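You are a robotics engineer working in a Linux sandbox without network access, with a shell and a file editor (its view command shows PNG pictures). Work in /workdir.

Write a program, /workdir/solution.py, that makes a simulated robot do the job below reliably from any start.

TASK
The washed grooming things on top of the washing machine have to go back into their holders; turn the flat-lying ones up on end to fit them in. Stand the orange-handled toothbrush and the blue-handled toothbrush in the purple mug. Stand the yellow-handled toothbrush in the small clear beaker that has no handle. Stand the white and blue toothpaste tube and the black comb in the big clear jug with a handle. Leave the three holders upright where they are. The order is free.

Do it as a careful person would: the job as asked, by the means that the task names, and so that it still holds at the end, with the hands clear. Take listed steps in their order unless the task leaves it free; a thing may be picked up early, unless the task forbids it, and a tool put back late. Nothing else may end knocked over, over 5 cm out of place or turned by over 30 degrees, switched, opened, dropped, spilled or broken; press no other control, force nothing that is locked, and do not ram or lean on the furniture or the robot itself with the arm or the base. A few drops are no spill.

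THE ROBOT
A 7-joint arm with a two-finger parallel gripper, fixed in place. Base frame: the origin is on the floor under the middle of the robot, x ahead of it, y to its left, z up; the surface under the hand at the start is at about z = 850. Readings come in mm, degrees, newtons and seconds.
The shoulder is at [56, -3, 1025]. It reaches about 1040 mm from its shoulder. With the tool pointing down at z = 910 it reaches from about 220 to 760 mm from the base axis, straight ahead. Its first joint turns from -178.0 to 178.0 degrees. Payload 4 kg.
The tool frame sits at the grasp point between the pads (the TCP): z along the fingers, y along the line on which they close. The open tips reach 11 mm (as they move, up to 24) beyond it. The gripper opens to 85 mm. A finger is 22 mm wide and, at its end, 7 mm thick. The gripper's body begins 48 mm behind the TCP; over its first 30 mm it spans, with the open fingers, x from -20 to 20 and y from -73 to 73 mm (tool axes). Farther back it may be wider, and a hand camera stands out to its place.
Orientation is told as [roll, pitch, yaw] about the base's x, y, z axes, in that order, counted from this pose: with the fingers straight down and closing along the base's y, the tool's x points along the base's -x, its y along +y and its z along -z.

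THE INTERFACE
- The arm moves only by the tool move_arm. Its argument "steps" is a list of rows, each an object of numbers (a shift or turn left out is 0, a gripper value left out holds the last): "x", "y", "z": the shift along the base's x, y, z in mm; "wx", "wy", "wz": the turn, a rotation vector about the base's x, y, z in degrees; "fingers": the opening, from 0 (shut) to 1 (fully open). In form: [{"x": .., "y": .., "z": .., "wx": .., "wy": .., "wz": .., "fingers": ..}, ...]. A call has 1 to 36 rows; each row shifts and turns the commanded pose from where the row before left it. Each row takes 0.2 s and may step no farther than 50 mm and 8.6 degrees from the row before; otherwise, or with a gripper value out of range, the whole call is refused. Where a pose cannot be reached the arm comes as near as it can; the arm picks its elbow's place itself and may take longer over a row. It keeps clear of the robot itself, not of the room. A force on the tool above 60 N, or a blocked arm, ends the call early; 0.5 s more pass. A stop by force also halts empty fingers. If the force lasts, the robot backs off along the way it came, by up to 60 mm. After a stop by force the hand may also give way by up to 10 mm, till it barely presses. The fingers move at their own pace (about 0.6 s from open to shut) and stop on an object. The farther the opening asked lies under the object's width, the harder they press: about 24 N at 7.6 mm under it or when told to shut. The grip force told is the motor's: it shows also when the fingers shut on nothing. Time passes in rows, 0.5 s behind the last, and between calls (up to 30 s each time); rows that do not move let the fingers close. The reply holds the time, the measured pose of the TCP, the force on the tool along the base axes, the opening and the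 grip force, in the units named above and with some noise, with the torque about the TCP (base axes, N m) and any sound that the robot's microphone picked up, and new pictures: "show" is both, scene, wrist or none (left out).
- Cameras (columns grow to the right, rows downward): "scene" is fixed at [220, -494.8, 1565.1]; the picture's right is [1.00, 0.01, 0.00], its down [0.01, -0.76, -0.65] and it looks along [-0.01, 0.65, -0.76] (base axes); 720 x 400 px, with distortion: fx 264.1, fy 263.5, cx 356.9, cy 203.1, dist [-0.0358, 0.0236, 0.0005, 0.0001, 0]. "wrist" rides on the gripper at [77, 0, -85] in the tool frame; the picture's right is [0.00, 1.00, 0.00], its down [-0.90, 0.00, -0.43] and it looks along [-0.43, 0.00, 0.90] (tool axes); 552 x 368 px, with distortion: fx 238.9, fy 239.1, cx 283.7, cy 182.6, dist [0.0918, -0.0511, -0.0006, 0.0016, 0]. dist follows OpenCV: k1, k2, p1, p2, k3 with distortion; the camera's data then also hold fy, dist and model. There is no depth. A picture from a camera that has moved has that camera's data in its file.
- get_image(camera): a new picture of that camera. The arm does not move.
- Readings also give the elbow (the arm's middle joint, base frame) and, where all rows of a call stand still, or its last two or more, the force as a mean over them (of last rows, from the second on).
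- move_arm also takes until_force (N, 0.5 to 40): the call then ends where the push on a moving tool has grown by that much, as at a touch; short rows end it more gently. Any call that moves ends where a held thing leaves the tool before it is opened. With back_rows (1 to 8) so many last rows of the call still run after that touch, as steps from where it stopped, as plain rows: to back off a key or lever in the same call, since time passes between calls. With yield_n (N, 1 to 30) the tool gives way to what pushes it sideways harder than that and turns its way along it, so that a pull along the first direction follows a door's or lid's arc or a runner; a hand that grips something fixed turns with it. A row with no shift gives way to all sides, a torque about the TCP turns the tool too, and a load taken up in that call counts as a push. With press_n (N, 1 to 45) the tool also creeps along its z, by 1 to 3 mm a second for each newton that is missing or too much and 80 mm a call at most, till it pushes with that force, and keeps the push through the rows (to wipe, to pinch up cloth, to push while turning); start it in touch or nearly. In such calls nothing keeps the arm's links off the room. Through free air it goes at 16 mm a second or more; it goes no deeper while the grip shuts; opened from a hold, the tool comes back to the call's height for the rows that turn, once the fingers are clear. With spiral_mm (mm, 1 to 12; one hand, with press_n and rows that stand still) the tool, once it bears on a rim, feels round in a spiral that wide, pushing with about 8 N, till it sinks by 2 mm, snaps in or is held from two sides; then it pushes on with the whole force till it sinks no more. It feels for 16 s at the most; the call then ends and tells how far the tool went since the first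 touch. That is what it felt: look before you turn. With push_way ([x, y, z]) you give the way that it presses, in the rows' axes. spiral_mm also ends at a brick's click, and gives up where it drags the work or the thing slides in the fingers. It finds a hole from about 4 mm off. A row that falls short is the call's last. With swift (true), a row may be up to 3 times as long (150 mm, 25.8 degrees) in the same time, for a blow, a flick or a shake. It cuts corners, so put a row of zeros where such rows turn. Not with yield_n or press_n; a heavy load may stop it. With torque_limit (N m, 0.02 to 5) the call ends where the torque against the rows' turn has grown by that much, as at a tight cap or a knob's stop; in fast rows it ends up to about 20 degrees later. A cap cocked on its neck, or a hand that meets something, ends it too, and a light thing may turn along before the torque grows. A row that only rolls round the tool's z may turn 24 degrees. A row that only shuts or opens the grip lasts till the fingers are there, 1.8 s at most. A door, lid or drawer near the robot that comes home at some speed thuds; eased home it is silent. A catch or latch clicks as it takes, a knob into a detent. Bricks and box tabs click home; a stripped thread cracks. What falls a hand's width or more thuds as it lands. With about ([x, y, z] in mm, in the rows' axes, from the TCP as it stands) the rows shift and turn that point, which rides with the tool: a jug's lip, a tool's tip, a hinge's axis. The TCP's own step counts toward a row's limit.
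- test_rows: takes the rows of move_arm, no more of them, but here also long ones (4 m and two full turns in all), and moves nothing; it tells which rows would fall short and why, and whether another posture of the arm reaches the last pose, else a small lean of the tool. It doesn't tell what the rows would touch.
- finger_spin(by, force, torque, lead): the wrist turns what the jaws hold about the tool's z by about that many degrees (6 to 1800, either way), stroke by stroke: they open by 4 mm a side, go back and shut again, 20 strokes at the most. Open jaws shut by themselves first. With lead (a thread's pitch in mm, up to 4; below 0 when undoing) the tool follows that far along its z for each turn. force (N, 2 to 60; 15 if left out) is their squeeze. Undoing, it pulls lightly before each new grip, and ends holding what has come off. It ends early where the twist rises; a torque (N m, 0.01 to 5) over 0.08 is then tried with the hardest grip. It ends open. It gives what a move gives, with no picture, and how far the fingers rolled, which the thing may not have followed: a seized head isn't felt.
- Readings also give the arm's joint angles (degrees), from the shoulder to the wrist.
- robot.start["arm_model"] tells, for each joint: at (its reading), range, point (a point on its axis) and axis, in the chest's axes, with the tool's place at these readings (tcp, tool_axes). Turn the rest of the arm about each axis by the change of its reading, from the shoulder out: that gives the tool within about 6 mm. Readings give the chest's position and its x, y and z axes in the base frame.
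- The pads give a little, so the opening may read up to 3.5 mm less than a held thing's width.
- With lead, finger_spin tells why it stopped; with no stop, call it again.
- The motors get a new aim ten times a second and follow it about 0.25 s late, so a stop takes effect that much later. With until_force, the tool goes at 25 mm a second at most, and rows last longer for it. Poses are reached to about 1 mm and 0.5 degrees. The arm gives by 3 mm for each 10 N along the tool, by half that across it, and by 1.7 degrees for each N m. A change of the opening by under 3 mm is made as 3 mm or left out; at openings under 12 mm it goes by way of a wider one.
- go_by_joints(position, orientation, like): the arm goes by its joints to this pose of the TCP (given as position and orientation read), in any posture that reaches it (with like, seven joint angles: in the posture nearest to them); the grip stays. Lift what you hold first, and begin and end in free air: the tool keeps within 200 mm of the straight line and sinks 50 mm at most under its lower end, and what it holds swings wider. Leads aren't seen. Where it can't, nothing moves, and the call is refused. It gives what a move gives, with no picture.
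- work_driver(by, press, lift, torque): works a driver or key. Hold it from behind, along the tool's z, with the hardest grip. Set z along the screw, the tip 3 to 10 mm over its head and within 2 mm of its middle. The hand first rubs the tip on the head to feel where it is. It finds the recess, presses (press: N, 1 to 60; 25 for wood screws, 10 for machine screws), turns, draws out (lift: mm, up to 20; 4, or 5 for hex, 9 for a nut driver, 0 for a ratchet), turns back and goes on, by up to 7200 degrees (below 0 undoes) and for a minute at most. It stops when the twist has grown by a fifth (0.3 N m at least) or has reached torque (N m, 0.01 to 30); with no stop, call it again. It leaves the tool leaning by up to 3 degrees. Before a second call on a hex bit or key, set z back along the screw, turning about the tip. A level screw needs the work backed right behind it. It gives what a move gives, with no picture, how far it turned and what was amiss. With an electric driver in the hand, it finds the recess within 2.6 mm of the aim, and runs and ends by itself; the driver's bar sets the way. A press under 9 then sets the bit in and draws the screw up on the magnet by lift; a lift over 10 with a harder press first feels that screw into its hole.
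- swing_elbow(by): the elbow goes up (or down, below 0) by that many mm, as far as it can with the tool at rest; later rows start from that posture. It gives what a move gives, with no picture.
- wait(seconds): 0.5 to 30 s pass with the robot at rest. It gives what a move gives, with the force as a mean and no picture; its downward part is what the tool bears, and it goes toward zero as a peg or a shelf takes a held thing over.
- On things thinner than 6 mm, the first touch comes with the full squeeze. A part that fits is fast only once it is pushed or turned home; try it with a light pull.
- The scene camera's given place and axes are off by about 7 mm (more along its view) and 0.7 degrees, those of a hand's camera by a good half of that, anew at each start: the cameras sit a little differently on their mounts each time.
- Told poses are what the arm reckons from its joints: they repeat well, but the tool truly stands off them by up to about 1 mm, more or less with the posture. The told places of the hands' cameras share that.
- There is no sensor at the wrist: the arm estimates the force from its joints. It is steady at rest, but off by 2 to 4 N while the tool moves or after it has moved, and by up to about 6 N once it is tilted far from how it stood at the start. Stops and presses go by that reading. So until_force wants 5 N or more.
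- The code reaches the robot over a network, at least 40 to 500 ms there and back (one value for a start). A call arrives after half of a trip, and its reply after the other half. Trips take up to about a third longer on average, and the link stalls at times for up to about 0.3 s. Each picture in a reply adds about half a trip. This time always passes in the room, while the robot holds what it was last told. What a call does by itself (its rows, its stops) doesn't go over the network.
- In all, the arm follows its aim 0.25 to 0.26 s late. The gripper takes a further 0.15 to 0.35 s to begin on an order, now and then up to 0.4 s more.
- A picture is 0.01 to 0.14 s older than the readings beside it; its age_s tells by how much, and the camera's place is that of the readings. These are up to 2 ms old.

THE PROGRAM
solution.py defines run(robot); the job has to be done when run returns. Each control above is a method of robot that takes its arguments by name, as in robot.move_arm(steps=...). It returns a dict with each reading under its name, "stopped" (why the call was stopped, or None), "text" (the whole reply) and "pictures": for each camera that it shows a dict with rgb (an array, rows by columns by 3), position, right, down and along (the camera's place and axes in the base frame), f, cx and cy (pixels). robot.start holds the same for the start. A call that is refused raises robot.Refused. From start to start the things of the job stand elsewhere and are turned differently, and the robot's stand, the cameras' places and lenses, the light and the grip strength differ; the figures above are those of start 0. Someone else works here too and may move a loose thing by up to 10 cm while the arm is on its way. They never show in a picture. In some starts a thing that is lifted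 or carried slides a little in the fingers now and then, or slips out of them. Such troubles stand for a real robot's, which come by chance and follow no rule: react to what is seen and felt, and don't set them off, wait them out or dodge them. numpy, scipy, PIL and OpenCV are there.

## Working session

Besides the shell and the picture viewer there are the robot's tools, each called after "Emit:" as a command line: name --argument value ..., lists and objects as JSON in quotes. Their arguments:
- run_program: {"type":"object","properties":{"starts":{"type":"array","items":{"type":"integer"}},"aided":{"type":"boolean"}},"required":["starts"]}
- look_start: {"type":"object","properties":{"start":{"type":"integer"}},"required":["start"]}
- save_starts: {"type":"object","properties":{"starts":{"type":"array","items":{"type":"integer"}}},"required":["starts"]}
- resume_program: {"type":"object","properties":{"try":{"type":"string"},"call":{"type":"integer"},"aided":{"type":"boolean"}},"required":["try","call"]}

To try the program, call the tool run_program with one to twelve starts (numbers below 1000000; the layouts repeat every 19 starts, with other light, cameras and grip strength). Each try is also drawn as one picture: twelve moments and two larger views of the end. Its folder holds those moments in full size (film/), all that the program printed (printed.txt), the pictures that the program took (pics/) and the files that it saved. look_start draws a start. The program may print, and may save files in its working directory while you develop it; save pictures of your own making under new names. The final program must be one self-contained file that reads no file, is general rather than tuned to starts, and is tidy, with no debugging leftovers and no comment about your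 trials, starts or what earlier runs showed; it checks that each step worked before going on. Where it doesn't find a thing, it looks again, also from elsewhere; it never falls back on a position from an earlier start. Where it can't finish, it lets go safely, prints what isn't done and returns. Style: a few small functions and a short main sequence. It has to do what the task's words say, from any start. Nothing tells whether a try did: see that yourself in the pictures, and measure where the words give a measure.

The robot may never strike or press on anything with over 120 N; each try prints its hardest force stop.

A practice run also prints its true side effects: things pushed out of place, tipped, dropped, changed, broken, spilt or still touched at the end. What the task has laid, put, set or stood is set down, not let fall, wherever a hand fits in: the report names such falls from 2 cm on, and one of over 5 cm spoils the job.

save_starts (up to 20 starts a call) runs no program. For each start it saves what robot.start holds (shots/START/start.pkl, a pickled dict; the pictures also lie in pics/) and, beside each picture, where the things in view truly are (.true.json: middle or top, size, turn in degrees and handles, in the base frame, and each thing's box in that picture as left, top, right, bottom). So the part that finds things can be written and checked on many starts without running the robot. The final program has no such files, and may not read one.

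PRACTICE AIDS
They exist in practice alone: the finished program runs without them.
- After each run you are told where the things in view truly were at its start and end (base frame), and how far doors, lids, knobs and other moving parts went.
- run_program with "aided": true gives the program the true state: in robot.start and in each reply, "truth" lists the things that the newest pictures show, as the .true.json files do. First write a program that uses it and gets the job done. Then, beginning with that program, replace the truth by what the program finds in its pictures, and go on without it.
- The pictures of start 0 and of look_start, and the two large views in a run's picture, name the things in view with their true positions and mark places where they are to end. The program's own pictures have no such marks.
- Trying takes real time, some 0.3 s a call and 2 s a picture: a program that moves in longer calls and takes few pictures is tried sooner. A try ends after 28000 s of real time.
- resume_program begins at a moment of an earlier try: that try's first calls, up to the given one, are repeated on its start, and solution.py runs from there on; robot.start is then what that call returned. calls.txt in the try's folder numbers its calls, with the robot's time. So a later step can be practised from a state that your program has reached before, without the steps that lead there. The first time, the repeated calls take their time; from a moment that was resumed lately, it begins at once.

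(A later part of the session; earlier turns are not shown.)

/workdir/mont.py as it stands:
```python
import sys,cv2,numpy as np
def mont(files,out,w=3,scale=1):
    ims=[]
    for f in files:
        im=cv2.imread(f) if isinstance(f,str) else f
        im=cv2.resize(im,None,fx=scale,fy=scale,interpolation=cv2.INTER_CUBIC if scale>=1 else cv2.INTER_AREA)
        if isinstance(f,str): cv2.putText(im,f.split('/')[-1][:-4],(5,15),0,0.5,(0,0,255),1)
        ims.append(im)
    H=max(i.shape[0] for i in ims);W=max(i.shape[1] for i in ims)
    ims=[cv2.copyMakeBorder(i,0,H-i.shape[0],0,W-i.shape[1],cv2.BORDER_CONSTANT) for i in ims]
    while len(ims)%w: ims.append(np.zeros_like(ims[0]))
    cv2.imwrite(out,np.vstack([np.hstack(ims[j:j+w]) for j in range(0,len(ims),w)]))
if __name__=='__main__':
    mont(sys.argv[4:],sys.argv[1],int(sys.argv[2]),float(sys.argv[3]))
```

```bash
cd /workdir && sed -n 380,800p main.py
```

```text
    """For each place on the top, how well the views show the holder's rim, sides, foot and colour there."""
    rims, outlines, tints = [], [], []
    around, share, places = np.arange(0, 360, 10.0), np.linspace(0.1, 0.9, 7)[:, None], places[:, None]
    for view in views:
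        rim = places + holder.rim * toward(around) + holder.height * UP
        rims.append(line_reading(view, rim, toward(around + 90), bright=not holder.purple))
        front = bearing(view.eye - places)
        radius_at_eye = holder.base + (holder.rim - holder.base) * (view.eye[2] - TOP) / holder.height
        spread = np.degrees(np.arccos(np.clip(radius_at_eye / length((view.eye - places)[..., :2]), 0, 1)))
        arc = front + spread * np.linspace(-0.9, 0.9, 7)
        points, tangents = [places + holder.base * toward(arc)], [toward(arc + 90)]
        for side in (toward(front + spread), toward(front - spread)):
            wall = side * (holder.rim - holder.base) + holder.height * UP
            points.append(places + holder.base * side + wall * share)
            tangents.append(np.repeat(wall / 50, len(share), 1))
        value, seen = line_reading(view, np.hstack(points), np.hstack(tangents))
        outlines.append((value, seen * (spread > 30)))
        inside = view.project(places + 0.8 * holder.base * toward(around[::4]) + 0.6 * holder.height * UP)
        tints.append((view.read("purple", inside), view.shows(inside)))
    return 0.7 * pooled(rims) + 0.5 * pooled(outlines) + (0.6 if holder.purple else -1) * pooled(tints)


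def locate_holder(holder, views, places):
    """The holder's likeliest pose at these places, and how well it fits."""
    xy, score = best_fit(lambda p: holder_likeness(holder, on_top(p), views), places, [2.5, 2.5])
    poses = frame(turn("z", np.arange(0, 360, 4.0)), [*xy, TOP])
    if holder.handle is None:
        return poses[0], score
    points, readings = placed(poses, holder.handle), []
    tangents = np.gradient(points, axis=1) / 10
    for view in views:
        across = np.cross(tangents, points - view.eye)
        readings += [line_reading(view, points + side * across / length(across)[..., None], tangents) for side in (-5, 5)]
    return poses[pooled(readings).argmax()], score


def locate_loose(thing, views, places):
    """The thing's likeliest pose at these places on the top, and how well it fits."""
    def fit(rest):
        def poses(p):
            return frame(turn("z", p[:, 2]), on_top(p)) @ rest

        middle, layer = placed(rest, thing.marks[0].points).mean(0), thing.marks[0].layer
        blob = [Mark(layer, 1, middle + grid([-3, 0, 3], [-3, 0, 3], [0])),
                Mark(layer, -1.5, middle + 45 * toward(np.arange(0, 360, 30)))]
        spots = np.c_[places, np.zeros(len(places))]
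        spots = spots[np.argsort(-likeness(blob, shift(on_top(places)), views))[:600]]
        seeds = np.vstack([spots + [0, 0, yaw] for yaw in range(0, 360, 15)])
        params, score = best_fit(lambda p: likeness(thing.marks, poses(p), views), seeds, [4, 4, 6], keep=30)
        return poses(params[None])[0], score

    return max(map(fit, [thing.lying] + [np.eye(4)] * thing.can_stand), key=lambda found: found[1])


def locate_stowed(thing, views):
    """The thing's likeliest pose in its holder, and how well it fits."""
    holder = thing.holder

    def poses(p):
        foot, axis = np.c_[p[:, :2], np.full(len(p), FLOOR)], np.c_[p[:, 2:4] - p[:, :2], np.full(len(p), holder.height - FLOOR)]
        lean = np.degrees(np.arccos(axis[:, 2] / length(axis)))
        return shift(place(holder.pose)) @ frame(turn("ZYZ", bearing(axis), lean, p[:, 4] - bearing(axis)), foot)

    def score(p):
        outside = ramp(length(p[:, :2]) - holder.base, -4, 20) + ramp(length(p[:, 2:4]) - holder.rim, -4, 20)
        return likeness(thing.marks, poses(p), views) - outside

    seeds = np.array([[*foot, *crossing, roll] for foot in disc(holder.base - 4, 11)
                      for crossing in disc(holder.rim - 4, 7) for roll in range(0, 180, 30)])
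    params, value = best_fit(score, seeds, [6, 6, 4, 4, 15])
    return poses(params[None])[0], value


def locate_held(thing, held, view):
    """The thing's pose in the tool frame, after any slide or swing between the pads, and how well it fits."""
    def poses(p):
        return frame(turn("y", p[:, 1]), PINCH) @ shift(-PINCH) @ held @ shift(np.outer(-p[:, 0], UP))

    def score(p):
        return likeness(thing.marks, view.tool @ poses(p), [view]) - 0.002 * np.abs(p).sum(1)

    params, value = best_fit(score, grid(np.arange(-30, 51, 3), np.arange(-60, 31, 3)), [2, 2])
    return poses(params[None])[0], value


# ---------------------------------------------------------------- planning

def clearance(body, poses, obstacles):
    """The body's least gap to the obstacles, at each pose and on the way straight up from it."""
    x, y, z = np.moveaxis(placed(poses, body[:, :3]), -1, 0).astype(np.float32)
    gaps = np.full(x.shape, 60, np.float32)
    for ox, oy, oz, radius in obstacles.tolist():
        if x.min() - 60 < ox < x.max() + 60 and y.min() - 60 < oy < y.max() + 60:
            gaps = np.minimum(gaps, np.sqrt((x - ox) ** 2 + (y - oy) ** 2 + np.maximum(z - oz, 0) ** 2) - radius)
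    return (gaps - body[:, 3]).min(-1)


def aloft(poses, body, ceiling):
    """The poses, raised as far as it takes to have the body above the ceiling."""
    lowest = (placed(poses, body[:, :3])[..., 2] - body[:, 3]).min(-1)
    return raised(poses, np.maximum(ceiling - lowest, 0))


def wrist(poses):
    """From the shoulder to the wrist."""
    return place(poses) - HAND * poses[..., :3, 2] - SHOULDER


def within_reach(poses):
    """The poses, drawn level toward the shoulder where the arm is too short for them."""
    arm = wrist(poses)
    allowed = np.sqrt(np.maximum((UPPER_ARM + FOREARM - 12) ** 2 - arm[..., 2] ** 2, 0))
    return shift(-np.maximum(length(arm[..., :2]) - allowed, 0)[..., None] * toward(bearing(arm))) @ poses


def strain(poses):
    """A cost that rises steeply toward the ends of the arm's reach and of its wrist joints."""
    span = length(wrist(poses))
    forearm = np.arccos(np.clip((FOREARM ** 2 + span ** 2 - UPPER_ARM ** 2) / (2 * FOREARM * span), -1, 1))
    bend = np.degrees(np.arccos((wrist(poses) * poses[..., :3, 2]).sum(-1) / span) - forearm)
    heading = bearing(place(poses)) - stance(poses)[..., 3]
    margins = [(UPPER_ARM + FOREARM - 15 - span) / 10, (span - 300) / 20, (114 - bend) / 3, (heading - 10) / 6, (350 - heading) / 6]
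    return np.exp(-np.array(margins)).sum(0) + 0.001 * heading


def crowding(gap):
    return 3 * np.exp(-gap / 7)


def grips_lying(thing):
    """Hand poses that pinch a lying thing at the top's level, slanting back over its upper end."""
    ends = [thing.pose] + [thing.pose @ frame(turn("x", 180), 160 * UP)] * thing.reversible
    for pose in ends:
        for tilt, along in grid(np.arange(thing.grip_tilt, 0, -10), thing.grip_at + np.array([-8, 0, 8])):
            spot = on_top(placed(pose, [along * UP]))[0]
            hand = frame(facing(bearing(pose[:3, 2]), tilt), spot + UP) @ shift([11, 0, -tip_reach(thing.width)])
            cost = 0.03 * (thing.grip_tilt - tilt + abs(thing.grip_at - along))
            yield hand, np.linalg.inv(hand) @ pose, thing.width + 22, cost


def grips_standing(thing):
    """Hand poses that take the standing tube near its top, by its faces or else by its edges."""
    for quarter, skew in grid(range(4), range(-20, 21, 5)):
        pose = thing.pose @ frame(turn("z", 90 * quarter + skew))
        hand = frame(facing(bearing(pose[:3, 0]), -45), place(pose) + thing.grip_at * UP) @ shift([0, 0, -12])
        held = np.linalg.inv(hand) @ pose @ frame(turn("z", -90 * quarter))
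        by_edges = quarter % 2 == 0
        yield hand, held, 78 if by_edges else 60, 0.5 * by_edges + (skew / 25) ** 2


def upright(pose):
    return pose[2, 2] > 0.7


def plan_grip(scene, thing):
    """The best grip: the hand's pose, the thing's pose in the tool frame and the opening to come with."""
    obstacles, ceiling = scene.obstacles(but=thing), scene.ceiling()

    def cost(grip):
        hand, held, opening, preference = grip
        lifted = aloft(hand, moved(thing.body, held), ceiling)
        return preference + strain(hand) + strain(lifted) + crowding(clearance(hand_body(opening), hand, obstacles))

    return min((grips_standing if upright(thing.pose) else grips_lying)(thing), key=cost)[:3]


def setting_poses(thing, held, p):
    """Hand poses that set the held thing's foot on its holder's floor, by foot offset, yaw and lean."""
    slant = np.degrees(np.arctan2(-held[0, 2], -held[2, 2]))
    foot = place(thing.holder.pose) + np.c_[p[:, :2], FLOOR + 1 + thing.body[0, 3] * np.abs(np.sin(np.radians(p[:, 3])))]
    return frame(facing(p[:, 2], p[:, 3] - slant), foot) @ shift(-place(held))


def plan_setting(scene, thing, held, opening):
    """The foot offset, yaw and lean that leave the most room for the hand and the thing."""
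    holder, obstacles, ceiling = thing.holder, scene.obstacles(but=thing), scene.ceiling()
    load, hand = moved(thing.body, held), hand_body(opening)
    hand = np.vstack([hand, hand[-8:] - [0, 0, 35, 0]])
    more_to_come = any(other.holder is holder and not other.stowed for other in scene.things if other is not thing)
    aside = (holder.base - thing.body[0, 3] - 6) * toward(bearing(place(holder.pose)))[:2]

    def score(p):
        poses = setting_poses(thing, held, p)
        cost = strain(poses) + strain(aloft(poses, load, ceiling)) + ((p[:, 3] - thing.lean) / 20) ** 2
        cost += crowding(clearance(hand, poses, obstacles)) + crowding(2 * clearance(load, poses, obstacles))
        return -cost - more_to_come * 0.03 * length(p[:, :2] - aside) - 10 * ramp(length(p[:, :2]), holder.base - 8, holder.base)

    seeds = np.array([[*foot, yaw, thing.lean] for foot in disc(holder.base - 9, 8) for yaw in range(0, 360, 12)])
    return best_fit(score, seeds, [3, 3, 5, 4], keep=3)[0]


def viewpoint(target, heading, tilt, distance):
    """The hand pose from which the camera has the target in the clear upper part of its picture."""
    sight = CAMERA + distance * turn("y", -13) @ UP
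    return within_reach(frame(facing(bearing(target) + heading, tilt), target) @ shift(-sight))


# ---------------------------------------------------------------- the arm

def straight(start, end, mm, degrees):
    """Hand poses from one pose to another, in steps of at most this size."""
    a, b = stance(start), stance(end)
    count = int(max(length((b - a)[:3]) / mm, length((b - a)[3:]) / degrees)) + 1
    steps = np.linspace(a, b, count + 1)[1:]
    return frame(facing(steps[:, 3], steps[:, 4]), steps[:, :3])


class Arm:
    def __init__(self, robot):
        self.robot, self.reply, self.mount = robot, robot.start, np.zeros(4)
        self.thing = self.held = None   # what is in the hand, and its pose in the tool frame

    @property
    def pose(self):
        return tool_pose(self.reply)

    @property
    def opening(self):
        return self.reply["width"]

    def follow(self, poses, **options):
        """Pass through the poses, one in each row. False if something stopped the arm."""
        for part in np.array_split(poses, (len(poses) - 1) // 36 + 1):
            before = np.concatenate([[self.pose], part[:-1]])
            turns = Rotation.from_matrix((part @ np.linalg.inv(before))[:, :3, :3]).as_rotvec(degrees=True)
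            rows = np.hstack([place(part) - place(before), turns]).tolist()
            self.reply = self.robot.move_arm(steps=[dict(zip(("x", "y", "z", "wx", "wy", "wz"), row)) for row in rows], **options)
            if self.thing and self.opening < 2:
                self.thing = None
                raise Setback("it slipped out of the fingers")
            if self.reply["stopped"] or not close(self.pose, part[-1], 8, 2):
                return False
        return True

    def move(self, goal, mm=25):
        if not self.follow(straight(self.pose, goal, mm, 6)):
            raise Setback("the arm did not get where it should")

    def feel(self, goal, mm):
        """Go gently toward the goal. False if the hand or its load met something on the way."""
        return self.follow(straight(self.pose, goal, mm, 2), until_force=6)

    def travel(self, goal, ceiling):
        """Rise above the ceiling and go to over the goal. The hand is level during a long turn."""
        body = hand_body(self.opening)
        if self.thing:
            body = np.vstack([body, moved(self.thing.body, self.held)])
        stops = [self.pose, aloft(self.pose, body, ceiling), aloft(goal, body, ceiling)]
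        a, b = stance(stops[1]), stance(stops[2])
        if abs(a[3] - b[3]) > 120:
            stops[2:2] = [frame(facing(bearing(a + b) + end[3] - bearing(end), 0), (a + b)[:3] / 2) for end in (a, b)]
        legs = [straight(start, end, 28, 6.5) for start, end in zip(stops, stops[1:])]
        if not self.follow(within_reach(np.concatenate([legs[0], aloft(np.concatenate(legs[1:]), body, ceiling)]))):
            raise Setback("the arm did not get where it should")

    def straighten(self, azimuth):
        """Take up a plain posture, with the elbow up and the empty hand open above the top."""
        self.reply = self.robot.go_by_joints(position=(430 * toward(azimuth) + (TOP + 350) * UP).tolist(),
                                             orientation=[0, 0, azimuth - 40], like=[azimuth, 10, 0, 70, 0, 100, 140])

    def open(self, opening):
        self.reply = self.robot.move_arm(steps=[{"fingers": min(opening / OPEN, 1.0)}])

    def look(self):
        self.reply = self.robot.move_arm(steps=[{"z": 0.0}], show="wrist")
        return View(self.reply, self.mount)

    def look_from(self, poses, ceiling):
        views = []
        for pose in poses:
            self.travel(pose, ceiling)
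            views.append(self.look())
        return views


# ---------------------------------------------------------------- looking

def sweep(arm, scene, stations):
    """Pictures from high above the top, at these bearings from its middle and distances from the base."""
    azimuths, radii = (np.array(stations) + [bearing(scene.middle), 0]).T
    poses = frame(facing(azimuths - 20, -12), radii[:, None] * toward(azimuths) + (TOP + 340) * UP)
    return arm.look_from(poses, scene.ceiling())


def inspect(arm, scene, pose):
    """Two close pictures of a place, from different sides."""
    target = place(pose) + 70 * UP
    return arm.look_from([viewpoint(target, -20, -25, 310), viewpoint(target, -75, -25, 310)], scene.ceiling())


def around(pose, radius, step=4):
    return place(pose)[:2] + disc(radius, step)


def get_bearings(arm, scene):
    """Calibrate the hand camera, and find the middle of the things that are easy to see."""
    arm.move(raised(arm.pose, TOP + 350 - place(arm.pose)[2]))
    arm.straighten(float(bearing(scene.middle)))
    views = sweep(arm, scene, [(-20, 420), (0, 480), (20, 420)])
    arm.mount = calibrate(views)
    for view in views:
        view.set_mount(arm.mount)
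    finds = [locate_loose(thing, views, around(shift(scene.middle), 550)) for thing in scene.things]
    spots = [place(pose) for pose, score in finds if score > 0.5]
    if spots:
        scene.middle = 640 * toward(np.mean([f(bearing(np.array(spots))) for f in (min, max)]))


def find_holder(arm, scene, holder, views):
    """Try the likeliest places in the views with a close look, until the holder is seen there."""
    places, holder.pose = around(shift(scene.middle), 430, 5), None
    ruled_out = [place(other.pose) for other in scene.holders if other.pose is not None]
    for _ in range(3):
        for spot in ruled_out:
            places = places[length(places - spot[:2]) > 55]
        guess, _ = locate_holder(holder, views, places)
        pose, score = locate_holder(holder, inspect(arm, scene, guess), around(guess, 25))
        if score > (0.7 if holder.purple else 0.25):
            holder.pose = pose
            return
        ruled_out.append(place(guess))


def survey(arm, scene):
    """Find the holders and all things that are not in them yet."""
    views = sweep(arm, scene, [(35, 370), (5, 350), (-25, 370), (-20, 540), (5, 540), (28, 540)])
    for holder in scene.holders:
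        find_holder(arm, scene, holder, views)
    for thing in scene.things:
        if not thing.stowed:
            pose, score = locate_loose(thing, views, around(shift(scene.middle), 430))
            thing.pose = pose if score > 0.3 else None


def follow_up(thing, views):
    """Find a loose thing again near its last place."""
    pose, score = locate_loose(thing, views, around(thing.pose @ shift(thing.marks[0].points.mean(0)), 120))
    if score < 0.25:
        raise Setback("it is no longer where it was")
    thing.pose = pose


# ---------------------------------------------------------------- the job

def come_over(arm, scene, thing):
    """Bring the open hand just over the thing, checking on the way that it is still there. Gives the grip."""
    for _ in range(4):
        if upright(thing.pose):
            follow_up(thing, inspect(arm, scene, thing.pose))
        hand, held, opening = plan_grip(scene, thing)
        arm.travel(hand, scene.ceiling())
        arm.open(opening)
        if upright(thing.pose):
            return hand, held
        for height in (130, 50):
            arm.move(raised(hand, height))
            follow_up(thing, [arm.look()])
            before, (hand, held, _) = hand, plan_grip(scene, thing)
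            if not close(before, hand, 12, 12):
                break
        else:
            return hand, held
    raise Setback("it does not stay in one place")


def pick(arm, scene, thing):
    hand, held = come_over(arm, scene, thing)
    if upright(thing.pose):
        arm.move(raised(hand, 60))
        if not arm.feel(hand, 5):
            raise Setback("the fingers met something")
    else:
        arm.move(raised(hand, 20), 15)
        if arm.feel(raised(hand, -10), 2) or abs(place(arm.pose)[2] - place(hand)[2]) > 6:
            raise Setback("the fingers did not come down on the top")
        arm.move(raised(arm.pose, 0.8 + tip_reach(thing.width) - tip_reach(arm.opening)))
    arm.open(0)
    if not 3 < arm.opening < thing.width + 6:
        raise Setback("the fingers missed it")
    arm.thing, arm.held, thing.pose = thing, held, None


def let_go(arm):
    arm.thing = None
    arm.open(arm.opening + 16)
    arm.move(arm.pose @ shift(-35 * UP), 12)


def stand(arm, scene, thing):
    holder = thing.holder
    arm.move(raised(arm.pose, 40), 10)
    arm.held, _ = locate_held(thing, arm.held, arm.look())
    choice = plan_setting(scene, thing, arm.held, arm.opening + 16)
    goal = setting_poses(thing, arm.held, choice[None])[0]
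    arm.travel(shift(-100 * toward(choice[2])) @ goal @ shift([0, 50, 0]), scene.ceiling())
    view = arm.look()
    locate_holder(holder, [view], around(holder.pose, 120))
    arm.held, _ = locate_held(thing, arm.held, view)
    goal = setting_poses(thing, arm.held, choice[None])[0]
    arm.travel(goal, scene.ceiling())
    arm.move(raised(goal, holder.height + 10))
    view = arm.look()
    locate_holder(holder, [view], around(holder.pose, 120))
    arm.held, _ = locate_held(thing, arm.held, view)
    goal = setting_poses(thing, arm.held, choice[None])[0]
    arm.move(raised(goal, holder.height + 5))
    arm.feel(goal, 5)
    thing.pose = arm.pose @ arm.held
    let_go(arm)


def check(arm, scene, thing):
    holder = thing.holder
    views = inspect(arm, scene, holder.pose)
    holder.pose, _ = locate_holder(holder, views, around(holder.pose, 25))
    thing.stowed = True
    for other in scene.things:
        if other.holder is holder and other.stowed:
            other.pose, _ = locate_stowed(other, views)
```

```bash
cd /workdir && cat devwrap.py mk.sh lg.py ds.py off.py; ls; ls runs
```

```text
# ---- development logging
import pickle as _pk, time as _t, traceback as _tb
np.set_printoptions(suppress=True, precision=1, linewidth=200)
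_LOG=[]; _T0=_t.time()
def _note(*a):
    with open('dbg.txt','a') as f: print(f'[{len(_LOG)} {_t.time()-_T0:.0f}s]',*a,file=f)
def _fmt(x):
    if isinstance(x,np.ndarray) and x.shape==(4,4):
        return f'<{x[:3,3].round(1)} z-az {bearing(x[:3,2]):.0f} lean {np.degrees(np.arccos(np.clip(x[2,2],-1,1))):.0f} x-az {bearing(x[:3,0]):.0f}>'
    if isinstance(x,(tuple,list)): return ' '.join(map(_fmt,x))
    if isinstance(x,(float,np.floating)): return f'{x:.2f}'
    return str(x)
_EST=[]
def _wrap(name):
    f=globals()[name]
    def g(*a,**k):
        t=_t.time(); r=f(*a,**k)
        who=[x.name for x in a if isinstance(x,(Thing,Holder))]
        _note(name,*who,_fmt(r),f'({_t.time()-t:.1f}s)'); _EST.append((len(_LOG),name,who,r)); return r
    globals()[name]=g
for _n in ('calibrate','locate_holder','locate_loose','locate_stowed','locate_held','plan_grip','plan_setting'):
    if _n in globals(): _wrap(_n)
class _Proxy:
    def __init__(s,r): s._r=r; s.start=r.start; s.Refused=r.Refused
    def __getattr__(s,n):
        def g(**k):
            r=getattr(s._r,n)(**k); _LOG.append((n,k,dict(r)))
            if 'position' in r and not r.get('pictures'):
                _note('  ',n,len(k.get('steps',[])),'t',r['time_s'],stance(tool_pose(r)),'j',np.round(r['joint angles']).astype(int).tolist(),'F',r['ft_force'],'w',r['width'],r['stopped'] or '',r.get('sound') or '')
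            return r
        return g
_run=run
def run(robot):
    try: _run(_Proxy(robot))
    except Exception: _note(_tb.format_exc()); print(_tb.format_exc()[-600:])
    finally: _pk.dump((robot.start,_LOG,_EST),open('log.pkl','wb'))
cat main.py devwrap.py > solution.py && python3 -c "import solution"
import pickle,glob,sys,numpy as np,cv2
from mont import mont
def load(run):
    f=sorted(glob.glob(f'runs/{run}/log.pkl'))[-1]
    return pickle.load(open(f,'rb'))
def pic(log,i):
    im=log[i-1][2]['pictures']['wrist']['rgb'][:,:,::-1].copy(); cv2.putText(im,str(i),(5,20),0,.7,(0,0,255),2); return im
if __name__=='__main__':
    st,log,est=load(sys.argv[1])
    idx=[int(a) for a in sys.argv[4:]] or [i+1 for i,l in enumerate(log) if l[2].get('pictures')]
    mont([pic(log,i) for i in idx],'v/m.png',int(sys.argv[2]),float(sys.argv[3]))
import pickle,glob,numpy as np,cv2
from scipy.spatial.transform import Rotation as Rot
R0=np.diag([-1.,1,-1])
def load(s):
    f=sorted(glob.glob(f'runs/00[34]_start{s}/log.pkl'))[-1]
    st,log=pickle.load(open(f,'rb'))
    T={}
    for t in st['truth']+[t for _,r in log for t in r['truth']]:
        if t['name']=='toothbrush':
            T.setdefault('brushes',[])
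            if t['centre'] not in T['brushes']: T['brushes'].append(t['centre'])
        else: T[t['name']]=t
    return st,log,T
def toolpose(r): return np.array(r['position']),Rot.from_euler('xyz',r['orientation'],degrees=True).as_matrix()@R0
def K(p): return np.array([[p['f'],0,p['cx']],[0,p['fy'],p['cy']],[0,0,1]])
def Rc(p): return np.array([p['right'],p['down'],p['along']]).T
def views(s,mod=None):
    import per
    per=mod or per
    st,log,T=load(s)
    V=[per.View(r) for _,r in log]
    m=per.calibrate(V[:4])
    for v,(t,_) in zip(V,log): v.set_mount(m); v.tag=t
    return V,T,m
def axis(T,n):
    c=np.array(T[n]['centre'][:2]); y=np.radians(T[n]['yaw'])
    return c+(21.5 if 'jug' in n else 0)*np.array([np.cos(y),np.sin(y)])
np.set_printoptions(suppress=True,precision=2,linewidth=160)
from main import *
import ds,time
np.set_printoptions(suppress=True,precision=1)
st,log,T=ds.load(3)
V=[View(r,np.zeros(4)) for _,r in log]; m=calibrate(V[:4]); [v.set_mount(m) for v in V]
sc=Scene(640*toward(42.))
for h in sc.holders:
    t=time.time(); h.pose,s=locate_holder(h,V[:4],around(shift(sc.middle),430,5)); print(h.name,place(h.pose),s,time.time()-t)
for th in sc.things:
    t=time.time(); th.pose,s=locate_loose(th,V[:4],around(shift(sc.middle),430)); print(th.name,place(th.pose),s,time.time()-t)
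for th in sc.things:
    t=time.time(); hand,held,o=plan_grip(sc,th); th.pose=None; c=plan_setting(sc,th,held,30); g=setting_poses(th,held,c[None])[0]; th.pose=g@held; th.stowed=True
    print(th.name,stance(hand),place(held),c,stance(g),time.time()-t)
t=time.time();print(locate_stowed(th,V[4:6])[1],locate_held(th,held,V[0])[1],time.time()-t)
a.txt
b.txt
base_dev.py
cal.py
crop.py
devwrap.py
ds.py
ev.py
evh.py
evt.py
fit_t.py
he.pkl
he.py
he2.py
he3.py
ih.py
lay.py
learn.py
learn2.py
lg.py
main.py
mk.sh
mont.py
off.py
per.py
pics
runs
shots
solution.py
start0
tab.py
tv.py
unroll.py
v
002_start0
003_start0
003_start1
003_start2
003_start3
003_start4
003_start5
003_start6
003_start7
003_start8
003_start9
004_start10
004_start11
004_start12
004_start13
004_start14
004_start15
004_start16
004_start17
004_start18
005_start0
006_start0
```

```bash
cd /workdir && sed -n 798,820p main.py; cut -c1-190 runs/006_start0/dbg.txt | sed -n 1,140p
```

```text
            other.pose, _ = locate_stowed(other, views)


def run(robot):
    arm = Arm(robot)
    scene = Scene(640 * toward(bearing(place(arm.pose))))
    get_bearings(arm, scene)
    survey(arm, scene)
    for thing in scene.things:
        try:
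            pick(arm, scene, thing)
            stand(arm, scene, thing)
            arm.travel(arm.pose, scene.ceiling())
            arm.open(OPEN)
            check(arm, scene, thing)
        except Setback as setback:
            print(f"{thing.name}: {setback}")
            arm.travel(arm.pose, scene.ceiling())
            arm.open(OPEN)
[1 1s]    move_arm 2 t 1.1 [ 360.1  109.5 1200.1   -0.1   -0.1] j [-46, 15, -88, 75, 15, 104, 142] F [-0.9, -0.7, 0.7] w 85.2  
[2 5s]    go_by_joints 0 t 5.8 [ 411.2  124.9 1199.7  -23.    -0.1] j [16, 9, -5, 68, 1, 103, 137] F [0.3, -0.8, 0.0] w 85.2  
[3 8s]    move_arm 7 t 8.2 [ 419.3  -23.1 1190.2  -23.4  -11.8] j [4, -2, 4, 83, 4, 88, 157] F [-0.2, -0.1, 1.0] w 85.2  
[5 12s]    move_arm 7 t 12.3 [ 460.   138.8 1190.6   -2.8  -12. ] j [16, 8, -8, 73, 7, 89, 154] F [0.4, 0.4, -0.4] w 85.2  
[7 17s]    move_arm 8 t 16.7 [ 335.2  252.9 1189.6   16.7  -12.2] j [28, 1, -20, 80, 7, 88, 149] F [-0.5, -0.8, -0.1] w 85.2  
[8 20s] calibrate [ 4.2 -1.3  0.1  0.4] (0.7s)
[8 22s] locate_loose toothpaste tube <[ 488.9 -101.   871.2] z-az -86 lean 96 x-az -86> 0.30 (2.9s)
[8 25s] locate_loose comb <[545.8 793.8 852.5] z-az -115 lean 90 x-az 65> 0.30 (2.8s)
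[8 26s] locate_loose blue toothbrush <[ 512.1 -142.   856. ] z-az -90 lean 90 x-az 90> 0.82 (0.7s)
[8 27s] locate_loose orange toothbrush <[ 422.2 -132.1  856. ] z-az -90 lean 90 x-az 90> 0.81 (0.7s)
[8 27s] locate_loose yellow toothbrush <[464.3  95.4 856. ] z-az -90 lean 90 x-az 90> 0.71 (0.6s)
[9 36s]    move_arm 4 t 28.1 [ 313.7  196.6 1189.9   12.6  -12.1] j [24, -6, -16, 87, 4, 88, 152] F [0.9, 0.2, -1.2] w 85.2  
[11 40s]    move_arm 8 t 31.7 [ 349.2   12.2 1190.9  -18.2  -11.9] j [14, -11, 5, 91, 6, 90, 153] F [-0.5, 0.0, 0.6] w 85.2  
[13 44s]    move_arm 8 t 35.4 [ 327.3 -173.6 1190.1  -47.7  -12. ] j [2, -9, 25, 89, 9, 88, 156] F [0.5, -1.3, 0.4] w 85.2  
[15 49s]    move_arm 8 t 39.1 [ 497.5 -210.5 1189.7  -43.   -11.8] j [-5, 17, 29, 63, -6, 91, 168] F [0.6, 0.7, -0.6] w 85.2  
[17 53s]    move_arm 10 t 43.1 [ 539.9   20.  1189.4  -18.   -12.1] j [17, 16, 18, 64, 0, 90, 161] F [-0.6, -1.0, -0.3] w 85.2  
[19 58s]    move_arm 9 t 47.0 [ 489.5  230.  1190.4    5.1  -12.1] j [34, 17, 5, 61, 4, 91, 155] F [0.1, 0.3, -0.2] w 85.2  
[20 63s] locate_holder mug <[675.5 -21.3 850. ] z-az 0 lean 0 x-az 0> 1.30 (3.8s)
[21 69s]    move_arm 11 t 55.0 [ 595.6    9.6 1118.7  -21.6  -24.8] j [20, 15, 17, 82, 7, 62, 152] F [-0.3, -0.2, 0.9] w 85.2  
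[23 73s]    move_arm 10 t 59.2 [ 656.9   60.7 1118.3  -77.1  -25. ] j [26, 44, 29, 34, 5, 102, 98] F [-0.7, -1.1, -0.4] w 85.2  
[24 75s] locate_holder mug <[678.9 -19.7 850. ] z-az 0 lean 0 x-az 0> 1.16 (0.1s)
[24 78s] locate_holder jug <[ 615.6 -233.   850. ] z-az 0 lean 0 x-az 12> 0.50 (3.3s)
[25 84s]    move_arm 11 t 66.7 [ 551.8 -178.4 1120.6  -40.5  -25. ] j [5, 13, 24, 85, 5, 61, 155] F [0.4, -0.3, -0.2] w 85.2  
[27 89s]    move_arm 10 t 70.7 [ 624.1 -148.6 1120.4  -95.7  -25.1] j [11, 41, 36, 43, 2, 97, 101] F [-0.5, -1.3, -0.4] w 85.2  
[28 90s] locate_holder jug <[ 616.2 -231.9  850. ] z-az 0 lean 0 x-az 12> 0.49 (0.1s)
[28 93s] locate_holder beaker <[732.3 194.  850. ] z-az 0 lean 0 x-az 0> 0.42 (2.9s)
[29 100s]    move_arm 15 t 79.0 [ 648.5  201.4 1118.9   -5.4  -24.9] j [32, 27, 13, 63, 6, 68, 152] F [-0.2, -0.2, -0.2] w 85.2  
[31 104s]    move_arm 10 t 82.9 [ 635.6  231.2 1120.2  -60.1  -25.3] j [39, 49, 25, 23, 6, 107, 100] F [-1.6, -1.3, -0.8] w 85.2  
[32 106s] locate_holder beaker <[732.3 198.  850. ] z-az 0 lean 0 x-az 0> 0.47 (0.0s)
[32 110s] locate_loose toothpaste tube <[506.9 219.6 850. ] z-az 0 lean 0 x-az 91> 0.34 (4.6s)
[32 113s] locate_loose comb <[ 515.8 -323.8  852.5] z-az -6 lean 90 x-az 174> 0.32 (2.8s)
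[32 114s] locate_loose blue toothbrush <[ 512.5 -140.7  856. ] z-az -90 lean 90 x-az 90> 0.83 (1.0s)
[32 115s] locate_loose orange toothbrush <[ 422.7 -131.5  856. ] z-az -90 lean 90 x-az 90> 0.82 (0.6s)
[32 115s] locate_loose yellow toothbrush <[463.4  96.7 856. ] z-az -89 lean 90 x-az 91> 0.72 (0.7s)
[33 126s]    move_arm 11 t 97.0 [ 421.   214.8 1120.     3.6  -25.2] j [55, -1, 14, 99, 17, 62, 136] F [0.9, -0.9, 0.9] w 85.2  
[35 130s]    move_arm 10 t 101.0 [ 453.9  286.5 1119.3  -51.9  -25. ] j [62, 26, 19, 65, 16, 93, 84] F [0.4, -1.3, -0.2] w 85.2  
[36 132s] locate_loose toothpaste tube <[505.6 221.5 850. ] z-az 0 lean 0 x-az -86> 0.48 (1.2s)
[36 132s] plan_grip toothpaste tube <[497.1 221.7 988.5] z-az -1 lean 135 x-az 179> <[ 91.9   0.  103.9] z-az 180 lean 135 x-az -90> 60 (0.1s)
[37 136s]    move_arm 10 t 106.2 [ 496.6  221.8 1046.1   -1.1  -44.7] j [61, 7, 17, 117, 55, 35, 94] F [0.3, -0.5, 0.1] w 85.2  
[38 138s]    move_arm 1 t 107.6 [ 496.9  221.6 1046.2   -1.3  -44.7] j [61, 7, 17, 117, 55, 36, 94] F [0.0, -0.4, 0.6] w 60.0  
[39 138s]    move_arm 1 t 108.6 [ 497.   221.7 1048.9   -1.2  -45.2] j [61, 7, 17, 117, 56, 35, 92] F [-0.7, -0.7, -0.5] w 60.4  
[40 142s]    move_arm 13 t 112.0 [497.2 221.6 988.4  -1.3 -45.2] j [65, 14, 23, 124, 71, 27, 74] F [0.4, 1.0, -0.2] w 60.0  
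[41 144s]    move_arm 1 t 113.8 [497.1 221.5 988.1  -1.3 -45.2] j [65, 14, 23, 124, 71, 26, 74] F [0.2, 0.7, -0.4] w 12.8  
[42 146s]    move_arm 4 t 115.3 [ 497.8  221.6 1028.6   -1.2  -44.8] j [63, 9, 20, 119, 59, 32, 89] F [-0.4, 0.5, -0.3] w 12.8  
[43 148s] locate_held toothpaste tube <[ 87.6  -0.  133.2] z-az 180 lean 144 x-az -90> 0.29 (0.1s)
[43 149s] plan_setting toothpaste tube [ 10.3  -4.4 298.9  -1.1] (0.6s)
[44 157s]    move_arm 18 t 121.6 [ 617.3 -115.7 1159.1  -60.9  -37.2] j [29, 24, 38, 71, 18, 69, 119] F [-0.1, -0.1, -1.1] w 12.8  
[45 160s] locate_holder jug <[ 616.2 -231.9  850. ] z-az 0 lean 0 x-az -44> 0.50 (0.1s)
[45 160s] locate_held toothpaste tube <[ 78.4  -0.  130. ] z-az 180 lean 147 x-az -90> 0.28 (0.0s)
[46 164s]    move_arm 6 t 124.9 [ 622.1 -228.9 1152.4  -61.1  -34.2] j [11, 25, 34, 67, 10, 66, 134] F [-0.7, 0.0, -0.2] w 12.8  
[47 165s]    move_arm 1 t 125.9 [ 622.2 -228.1 1144.4  -61.1  -34.3] j [11, 25, 34, 69, 10, 64, 134] F [-0.4, -0.1, -0.3] w 12.8  
[48 167s] locate_holder jug <[ 617.4 -233.1  850. ] z-az 0 lean 0 x-az -72> 0.23 (0.1s)
[48 167s] locate_held toothpaste tube <[ 78.2  -0.  129.4] z-az 180 lean 147 x-az -90> 0.35 (0.1s)
[49 169s]    move_arm 1 t 128.2 [ 622.3 -227.9 1139.1  -60.8  -34.8] j [13, 26, 36, 70, 10, 63, 134] F [0.9, 0.2, -1.4] w 12.8  
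[50 179s]    move_arm 26 t 134.2 [ 622.4 -228.5 1008.9  -61.1  -34.4] j [14, 31, 36, 88, 10, 42, 128] F [-0.1, -0.7, -0.3] w 12.8  
[51 181s]    move_arm 1 t 135.6 [ 622.6 -228.4 1009.3  -61.   -34.4] j [14, 31, 36, 88, 10, 42, 128] F [0.0, -0.7, 0.5] w 29.2  
[52 182s]    move_arm 3 t 136.9 [ 612.3 -211.  1039.   -61.   -34.5] j [17, 27, 37, 87, 12, 47, 126] F [0.5, -0.6, -1.4] w 29.2  
[53 184s]    move_arm 2 t 138.1 [ 612.2 -211.2 1063.7  -61.1  -34.6] j [17, 26, 37, 84, 12, 51, 127] F [-1.1, 0.0, -0.9] w 29.2  
[54 185s]    move_arm 1 t 139.9 [ 612.1 -211.2 1063.3  -61.1  -34.6] j [17, 26, 37, 84, 12, 51, 127] F [-1.2, 0.1, -0.9] w 85.2  
[55 187s]    move_arm 5 t 142.5 [ 552.2 -177.  1118.7  -40.7  -25.1] j [8, 13, 27, 85, 4, 60, 156] F [-0.6, -0.9, -0.8] w 85.2  
[57 192s]    move_arm 10 t 147.2 [ 624.4 -147.4 1119.5  -95.9  -25. ] j [12, 41, 38, 42, 0, 97, 102] F [-0.2, -0.8, -0.2] w 85.2  
[58 193s] locate_holder jug <[ 615.8 -232.5  850. ] z-az 0 lean 0 x-az 16> 0.53 (0.1s)
[58 196s] locate_stowed toothpaste tube <[ 615.8 -214.9  857. ] z-az 90 lean 0 x-az 30> 0.20 (3.2s)
[58 197s] plan_grip comb <[ 537.1 -326.1  876.1] z-az -6 lean 140 x-az -6> <[ 91.1  -0.  107.2] z-az -180 lean 130 x-az 0> 54 (0.1s)
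[59 203s]    move_arm 19 t 156.3 [ 536.7 -325.3 1052.8 -186.1   40.1] j [-19, 20, 39, 99, -58, 50, 80] F [-0.3, 0.2, 0.3] w 85.2  
[60 204s]    move_arm 1 t 157.7 [ 536.4 -325.6 1052.7 -186.1   40.1] j [-19, 20, 39, 99, -58, 50, 80] F [-0.7, 0.4, 0.0] w 54.4  
[61 205s]    move_arm 2 t 158.9 [ 536.2 -326.5 1006.4 -186.2   40.2] j [-22, 23, 35, 104, -65, 46, 89] F [-0.5, -0.4, 0.8] w 54.4  
[62 207s] locate_loose comb <[ 566.6 -398.9  852.5] z-az -0 lean 90 x-az 180> 0.31 (1.2s)
[62 207s] plan_grip comb <[ 579.9 -398.9  876.1] z-az -0 lean 140 x-az -0> <[ 97.2   0.  112.3] z-az -180 lean 130 x-az 0> 54 (0.1s)
[62 207s] plan_grip comb <[ 579.9 -398.9  876.1] z-az -0 lean 140 x-az -0> <[ 97.2   0.  112.3] z-az -180 lean 130 x-az 0> 54 (0.1s)
[63 210s]    move_arm 6 t 163.6 [ 580.7 -398.9 1060.6 -179.8   39.9] j [-30, 33, 37, 78, -60, 64, 82] F [-0.2, 0.1, 0.4] w 54.4  
[64 211s]    move_arm 1 t 164.6 [ 580.5 -398.7 1059.7 -179.9   39.8] j [-30, 33, 37, 78, -60, 64, 82] F [-0.6, -0.1, 0.1] w 54.4  
[65 213s]    move_arm 3 t 165.9 [ 579.8 -399.1 1006.3 -179.9   40.3] j [-31, 35, 34, 84, -65, 59, 90] F [-0.4, 0.6, 0.2] w 54.4  
[66 215s] locate_loose comb <[ 685.6 -395.5  852.5] z-az 180 lean 90 x-az -0> 0.26 (1.1s)
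[66 215s] plan_grip comb <[ 539.  -394.4  876.1] z-az -0 lean 140 x-az -0> <[ 97.2   0.  112.3] z-az -180 lean 130 x-az 0> 54 (0.1s)
[66 215s] plan_grip comb <[ 539.  -394.4  876.1] z-az -0 lean 140 x-az -0> <[ 97.2   0.  112.3] z-az -180 lean 130 x-az 0> 54 (0.1s)
[67 217s]    move_arm 4 t 170.0 [ 538.9 -393.9 1059.3 -180.3   40.1] j [-31, 29, 37, 84, -60, 64, 86] F [-0.5, -0.3, 0.3] w 54.4  
[68 218s]    move_arm 1 t 171.0 [ 538.7 -393.8 1059.1 -180.4   39.9] j [-31, 29, 37, 84, -60, 64, 86] F [-0.5, -0.4, 0.3] w 54.4  
[69 219s]    move_arm 3 t 172.4 [ 538.8 -395.1 1005.4 -180.4   39.9] j [-33, 32, 35, 90, -65, 59, 94] F [-0.1, -0.8, 0.8] w 54.4  
[70 221s] locate_loose comb <[ 490.1 -394.9  852.5] z-az -0 lean 90 x-az 180> 0.26 (0.9s)
[70 222s] plan_grip comb <[ 503.5 -394.9  876.1] z-az -0 lean 140 x-az -0> <[ 97.2   0.  112.3] z-az -180 lean 130 x-az 0> 54 (0.1s)
[70 222s] plan_grip comb <[ 503.5 -394.9  876.1] z-az -0 lean 140 x-az -0> <[ 97.2   0.  112.3] z-az -180 lean 130 x-az 0> 54 (0.1s)
[71 224s]    move_arm 4 t 176.2 [ 502.6 -394.8 1059.2 -180.3   40. ] j [-34, 26, 36, 89, -59, 64, 90] F [-0.5, -1.3, -0.3] w 54.4  
[72 225s]    move_arm 1 t 177.2 [ 503.  -394.8 1059.1 -180.4   39.9] j [-34, 26, 36, 88, -59, 64, 90] F [-0.5, -1.2, -0.3] w 54.4  
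[73 226s]    move_arm 3 t 178.6 [ 503.1 -394.5 1006.1 -179.9   40.4] j [-36, 30, 35, 94, -65, 61, 99] F [-0.9, -0.4, 0.9] w 54.4  
[74 228s] locate_loose comb <[ 622.4 -395.1  852.5] z-az 180 lean 90 x-az -0> 0.27 (0.8s)
[74 228s] plan_grip comb <[ 475.8 -395.1  876.1] z-az -0 lean 140 x-az -0> <[ 97.2   0.  112.3] z-az -180 lean 130 x-az 0> 54 (0.0s)
[75 230s]    move_arm 3 t 182.1 [ 504.  -394.8 1059.7 -179.9   40.4] j [-35, 26, 36, 88, -60, 65, 90] F [-0.6, 0.3, 0.9] w 54.4  
[76 231s]    move_arm 1 t 183.6 [ 503.9 -394.9 1059.3 -179.9   40.4] j [-35, 26, 36, 88, -60, 65, 90] F [-0.6, 0.3, 0.9] w 85.2  
[76 231s] plan_grip blue toothbrush <[ 512.5 -255.1  877.2] z-az 90 lean 150 x-az 90> <[88.5  0.  75.6] z-az 180 lean 120 x-az -0> 32 (0.0s)
[77 234s]    move_arm 15 t 187.4 [ 512.2 -254.6 1052.2  -89.6   29.9] j [-34, 45, 22, 47, -36, 113, 136] F [-0.3, 0.1, 1.2] w 85.2  
[78 236s]    move_arm 1 t 189.6 [ 512.1 -254.9 1052.1  -89.6   29.9] j [-34, 45, 22, 46, -36, 113, 136] F [-0.6, -0.3, 1.9] w 31.6  
[79 237s]    move_arm 2 t 190.8 [ 511.9 -254.8 1007.2  -90.1   30. ] j [-34, 46, 21, 54, -34, 106, 139] F [-1.0, -0.4, 1.8] w 31.6  
[80 239s] locate_loose blue toothbrush <[ 512.9 -137.6  856. ] z-az -90 lean 90 x-az 90> 0.84 (0.2s)
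[80 239s] plan_grip blue toothbrush <[ 512.9 -252.   877.2] z-az 90 lean 150 x-az 90> <[88.5  0.  75.6] z-az 180 lean 120 x-az -0> 32 (0.0s)
[81 240s]    move_arm 4 t 193.8 [ 513.8 -252.2  926.3  -90.1   30.1] j [-32, 49, 21, 63, -35, 95, 144] F [0.0, -0.3, 2.1] w 32.0  
[82 242s] locate_loose blue toothbrush <[ 513.9 -135.9  856. ] z-az -89 lean 90 x-az 91> 0.93 (0.1s)
[82 242s] plan_grip blue toothbrush <[ 515.4 -258.4  877.2] z-az 91 lean 150 x-az 91> <[95.4  0.  79.6] z-az -180 lean 120 x-az 0> 32 (0.0s)
[83 243s]    move_arm 3 t 196.5 [ 515.6 -259.   896.8  -89.    30.2] j [-33, 52, 20, 62, -35, 93, 146] F [0.3, 0.1, 2.1] w 31.6  
[84 247s]    move_arm 15 t 200.1 [ 515.3 -259.   876.   -89.1   29.7] j [-33, 53, 20, 64, -34, 90, 147] F [-1.0, -0.1, 2.4] w 31.6 stopped in row 14: the force on the tool changed by as much
[85 248s]    move_arm 1 t 201.1 [ 515.5 -259.   876.9  -89.1   29.6] j [-33, 53, 20, 64, -34, 90, 147] F [0.0, 0.5, 1.7] w 32.0  
[86 249s]    move_arm 1 t 202.5 [ 515.5 -259.   877.   -89.1   29.6] j [-33, 53, 20, 64, -34, 90, 147] F [0.0, 0.4, 1.6] w 6.0  
[87 252s]    move_arm 5 t 204.3 [ 515.1 -259.2  917.6  -89.1   29.6] j [-33, 50, 20, 61, -33, 95, 145] F [0.7, 0.1, 1.5] w 6.0  
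[88 254s] locate_held blue toothbrush <[96.3  0.  80.1] z-az -180 lean 120 x-az 0> 0.80 (0.0s)
[88 255s] plan_setting blue toothbrush [ 10.6   3.1 293.6   8.5] (0.5s)
[89 263s]    move_arm 21 t 211.1 [ 693.6   98.  1165.   -66.1  -51.2] j [41, 49, 38, 34, 23, 95, 101] F [-0.9, 0.3, -1.1] w 6.0  
[90 265s] locate_holder mug <[679.8 -18.4 850. ] z-az 0 lean 0 x-az 0> 0.97 (0.1s)
[90 265s] locate_held blue toothbrush <[97.9  0.  82.6] z-az -180 lean 121 x-az 0> 0.79 (0.0s)
[91 268s]    move_arm 6 t 214.3 [ 688.8  -14.3 1168.2  -66.3  -50.8] j [38, 40, 40, 52, 25, 80, 104] F [-0.8, -0.3, -1.9] w 6.0  
[92 270s]    move_arm 4 t 216.1 [ 688.6  -14.  1084.4  -66.7  -50.9] j [40, 42, 39, 65, 26, 70, 95] F [0.0, -0.7, -1.3] w 6.0  
[93 273s] locate_holder mug <[672.2 -59.1 850. ] z-az 0 lean 0 x-az 0> 0.51 (0.1s)
[93 273s] locate_held blue toothbrush <[98.8  0.  83.2] z-az -180 lean 121 x-az 0> 0.78 (0.0s)
[94 275s]    move_arm 1 t 218.5 [ 688.3  -14.5 1081.1  -66.2  -50.5] j [40, 42, 39, 66, 26, 69, 95] F [0.0, -0.7, -0.7] w 6.0  
[95 280s]    move_arm 19 t 223.1 [688.6 -14.7 987.9 -66.3 -51. ] j [41, 48, 39, 75, 26, 58, 86] F [-1.0, -0.5, -1.4] w 6.0  
[96 282s]    move_arm 1 t 224.5 [688.8 -14.5 987.9 -66.6 -50.9] j [41, 48, 39, 74, 26, 58, 86] F [-1.1, -0.4, -1.1] w 21.9  
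[97 283s]    move_arm 3 t 226.0 [ 677.8   10.8 1010.   -66.5  -50.9] j [43, 46, 39, 73, 26, 63, 86] F [-0.8, -0.6, -0.2] w 21.9  
[98 285s]    move_arm 4 t 227.6 [ 677.8   10.3 1093.8  -66.6  -50.9] j [42, 42, 40, 64, 26, 72, 94] F [-0.6, 0.1, -1.4] w 21.9  
[99 286s]    move_arm 1 t 229.2 [ 677.8   10.5 1093.4  -66.6  -50.9] j [42, 42, 40, 64, 26, 72, 94] F [-0.7, 0.2, -1.6] w 85.2  
[100 289s]    move_arm 9 t 231.9 [ 599.5   12.5 1120.7  -21.4  -25.4] j [23, 15, 20, 82, 7, 62, 152] F [0.2, 0.0, -0.1] w 85.2  
[102 293s]    move_arm 10 t 235.9 [ 659.1   62.4 1120.6  -77.1  -24.8] j [27, 45, 32, 32, 3, 103, 99] F [0.8, -1.0, 1.3] w 85.2  
[103 294s] locate_holder mug <[679.5 -19.3 850. ] z-az 0 lean 0 x-az 0> 1.05 (0.1s)
[103 295s] locate_stowed blue toothbrush <[667.7  -0.2 857. ] z-az -58 lean 27 x-az 130> 0.55 (0.7s)
[103 295s] plan_grip orange toothbrush <[ 422.7 -245.9  877.2] z-az 90 lean 150 x-az 90> <[88.5  0.  75.6] z-az 180 lean 120 x-az -0> 32 (0.0s)
[104 299s]    move_arm 16 t 241.8 [ 421.8 -246.1 1063.6  -90.    29.9] j [-34, 34, 28, 66, -31, 109, 147] F [0.9, -0.7, 1.7] w 85.2  
[105 301s]    move_arm 1 t 243.6 [ 421.9 -246.1 1063.   -89.8   30. ] j [-34, 34, 28, 66, -31, 109, 147] F [0.8, 0.6, 1.6] w 31.6  
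[106 302s]    move_arm 3 t 245.0 [ 422.5 -246.4 1007.   -89.8   30.1] j [-33, 36, 28, 73, -31, 101, 151] F [0.4, 1.1, 1.2] w 31.6  
[107 303s] locate_loose orange toothbrush <[ 424.1 -130.   856. ] z-az -90 lean 90 x-az 90> 0.77 (0.1s)
[107 303s] plan_grip orange toothbrush <[ 424.1 -244.4  877.2] z-az 90 lean 150 x-az 90> <[88.5  0.  75.6] z-az 180 lean 120 x-az -0> 32 (0.0s)
[108 305s]    move_arm 4 t 247.9 [ 424.2 -243.3  926.9  -89.8   30.1] j [-32, 41, 28, 81, -33, 90, 156] F [0.3, 0.2, 1.6] w 31.6  
[109 307s] locate_loose orange toothbrush <[ 425.2 -128.1  856. ] z-az -90 lean 90 x-az 90> 0.84 (0.2s)
[109 307s] plan_grip orange toothbrush <[ 425.2 -242.5  877.2] z-az 90 lean 150 x-az 90> <[88.5  0.  75.6] z-az 180 lean 120 x-az -0> 32 (0.0s)
[110 308s]    move_arm 2 t 250.5 [ 425.6 -242.7  896.5  -89.9   30. ] j [-32, 43, 26, 83, -34, 86, 158] F [0.9, -0.2, 2.1] w 31.6  
[111 311s]    move_arm 15 t 254.0 [ 425.6 -242.7  876.1  -89.9   30. ] j [-33, 45, 26, 84, -34, 84, 159] F [0.5, 0.1, 1.9] w 31.6 stopped in row 14: the force on the tool changed by as much 
[112 312s]    move_arm 1 t 255.0 [ 425.7 -242.5  877.2  -89.9   30. ] j [-33, 45, 26, 84, -34, 84, 159] F [0.1, 0.3, 1.7] w 31.6  
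[113 314s]    move_arm 1 t 256.4 [ 425.3 -242.5  877.2  -89.8   30. ] j [-33, 45, 26, 84, -34, 84, 159] F [-0.3, -0.8, 2.3] w 10.0  
[114 317s]    move_arm 5 t 258.1 [ 425.1 -242.5  917.6  -89.9   29.9] j [-33, 41, 26, 82, -32, 88, 156] F [-0.2, -0.3, 0.4] w 10.0  
[115 319s] locate_held orange toothbrush <[88.5  0.  75.6] z-az 180 lean 120 x-az -0> 0.75 (0.0s)
[115 319s] plan_setting orange toothbrush [ 12.1  12.8 303.6   7.7] (0.5s)
[116 327s]    move_arm 22 t 265.0 [ 674.7  109.1 1166.9  -56.7  -52.5] j [46, 39, 30, 53, 34, 82, 98] F [0.6, -1.1, -1.7] w 10.0  
[117 329s] locate_holder mug <[678.  -17.1 850. ] z-az 0 lean 0 x-az 0> 0.89 (0.1s)
```

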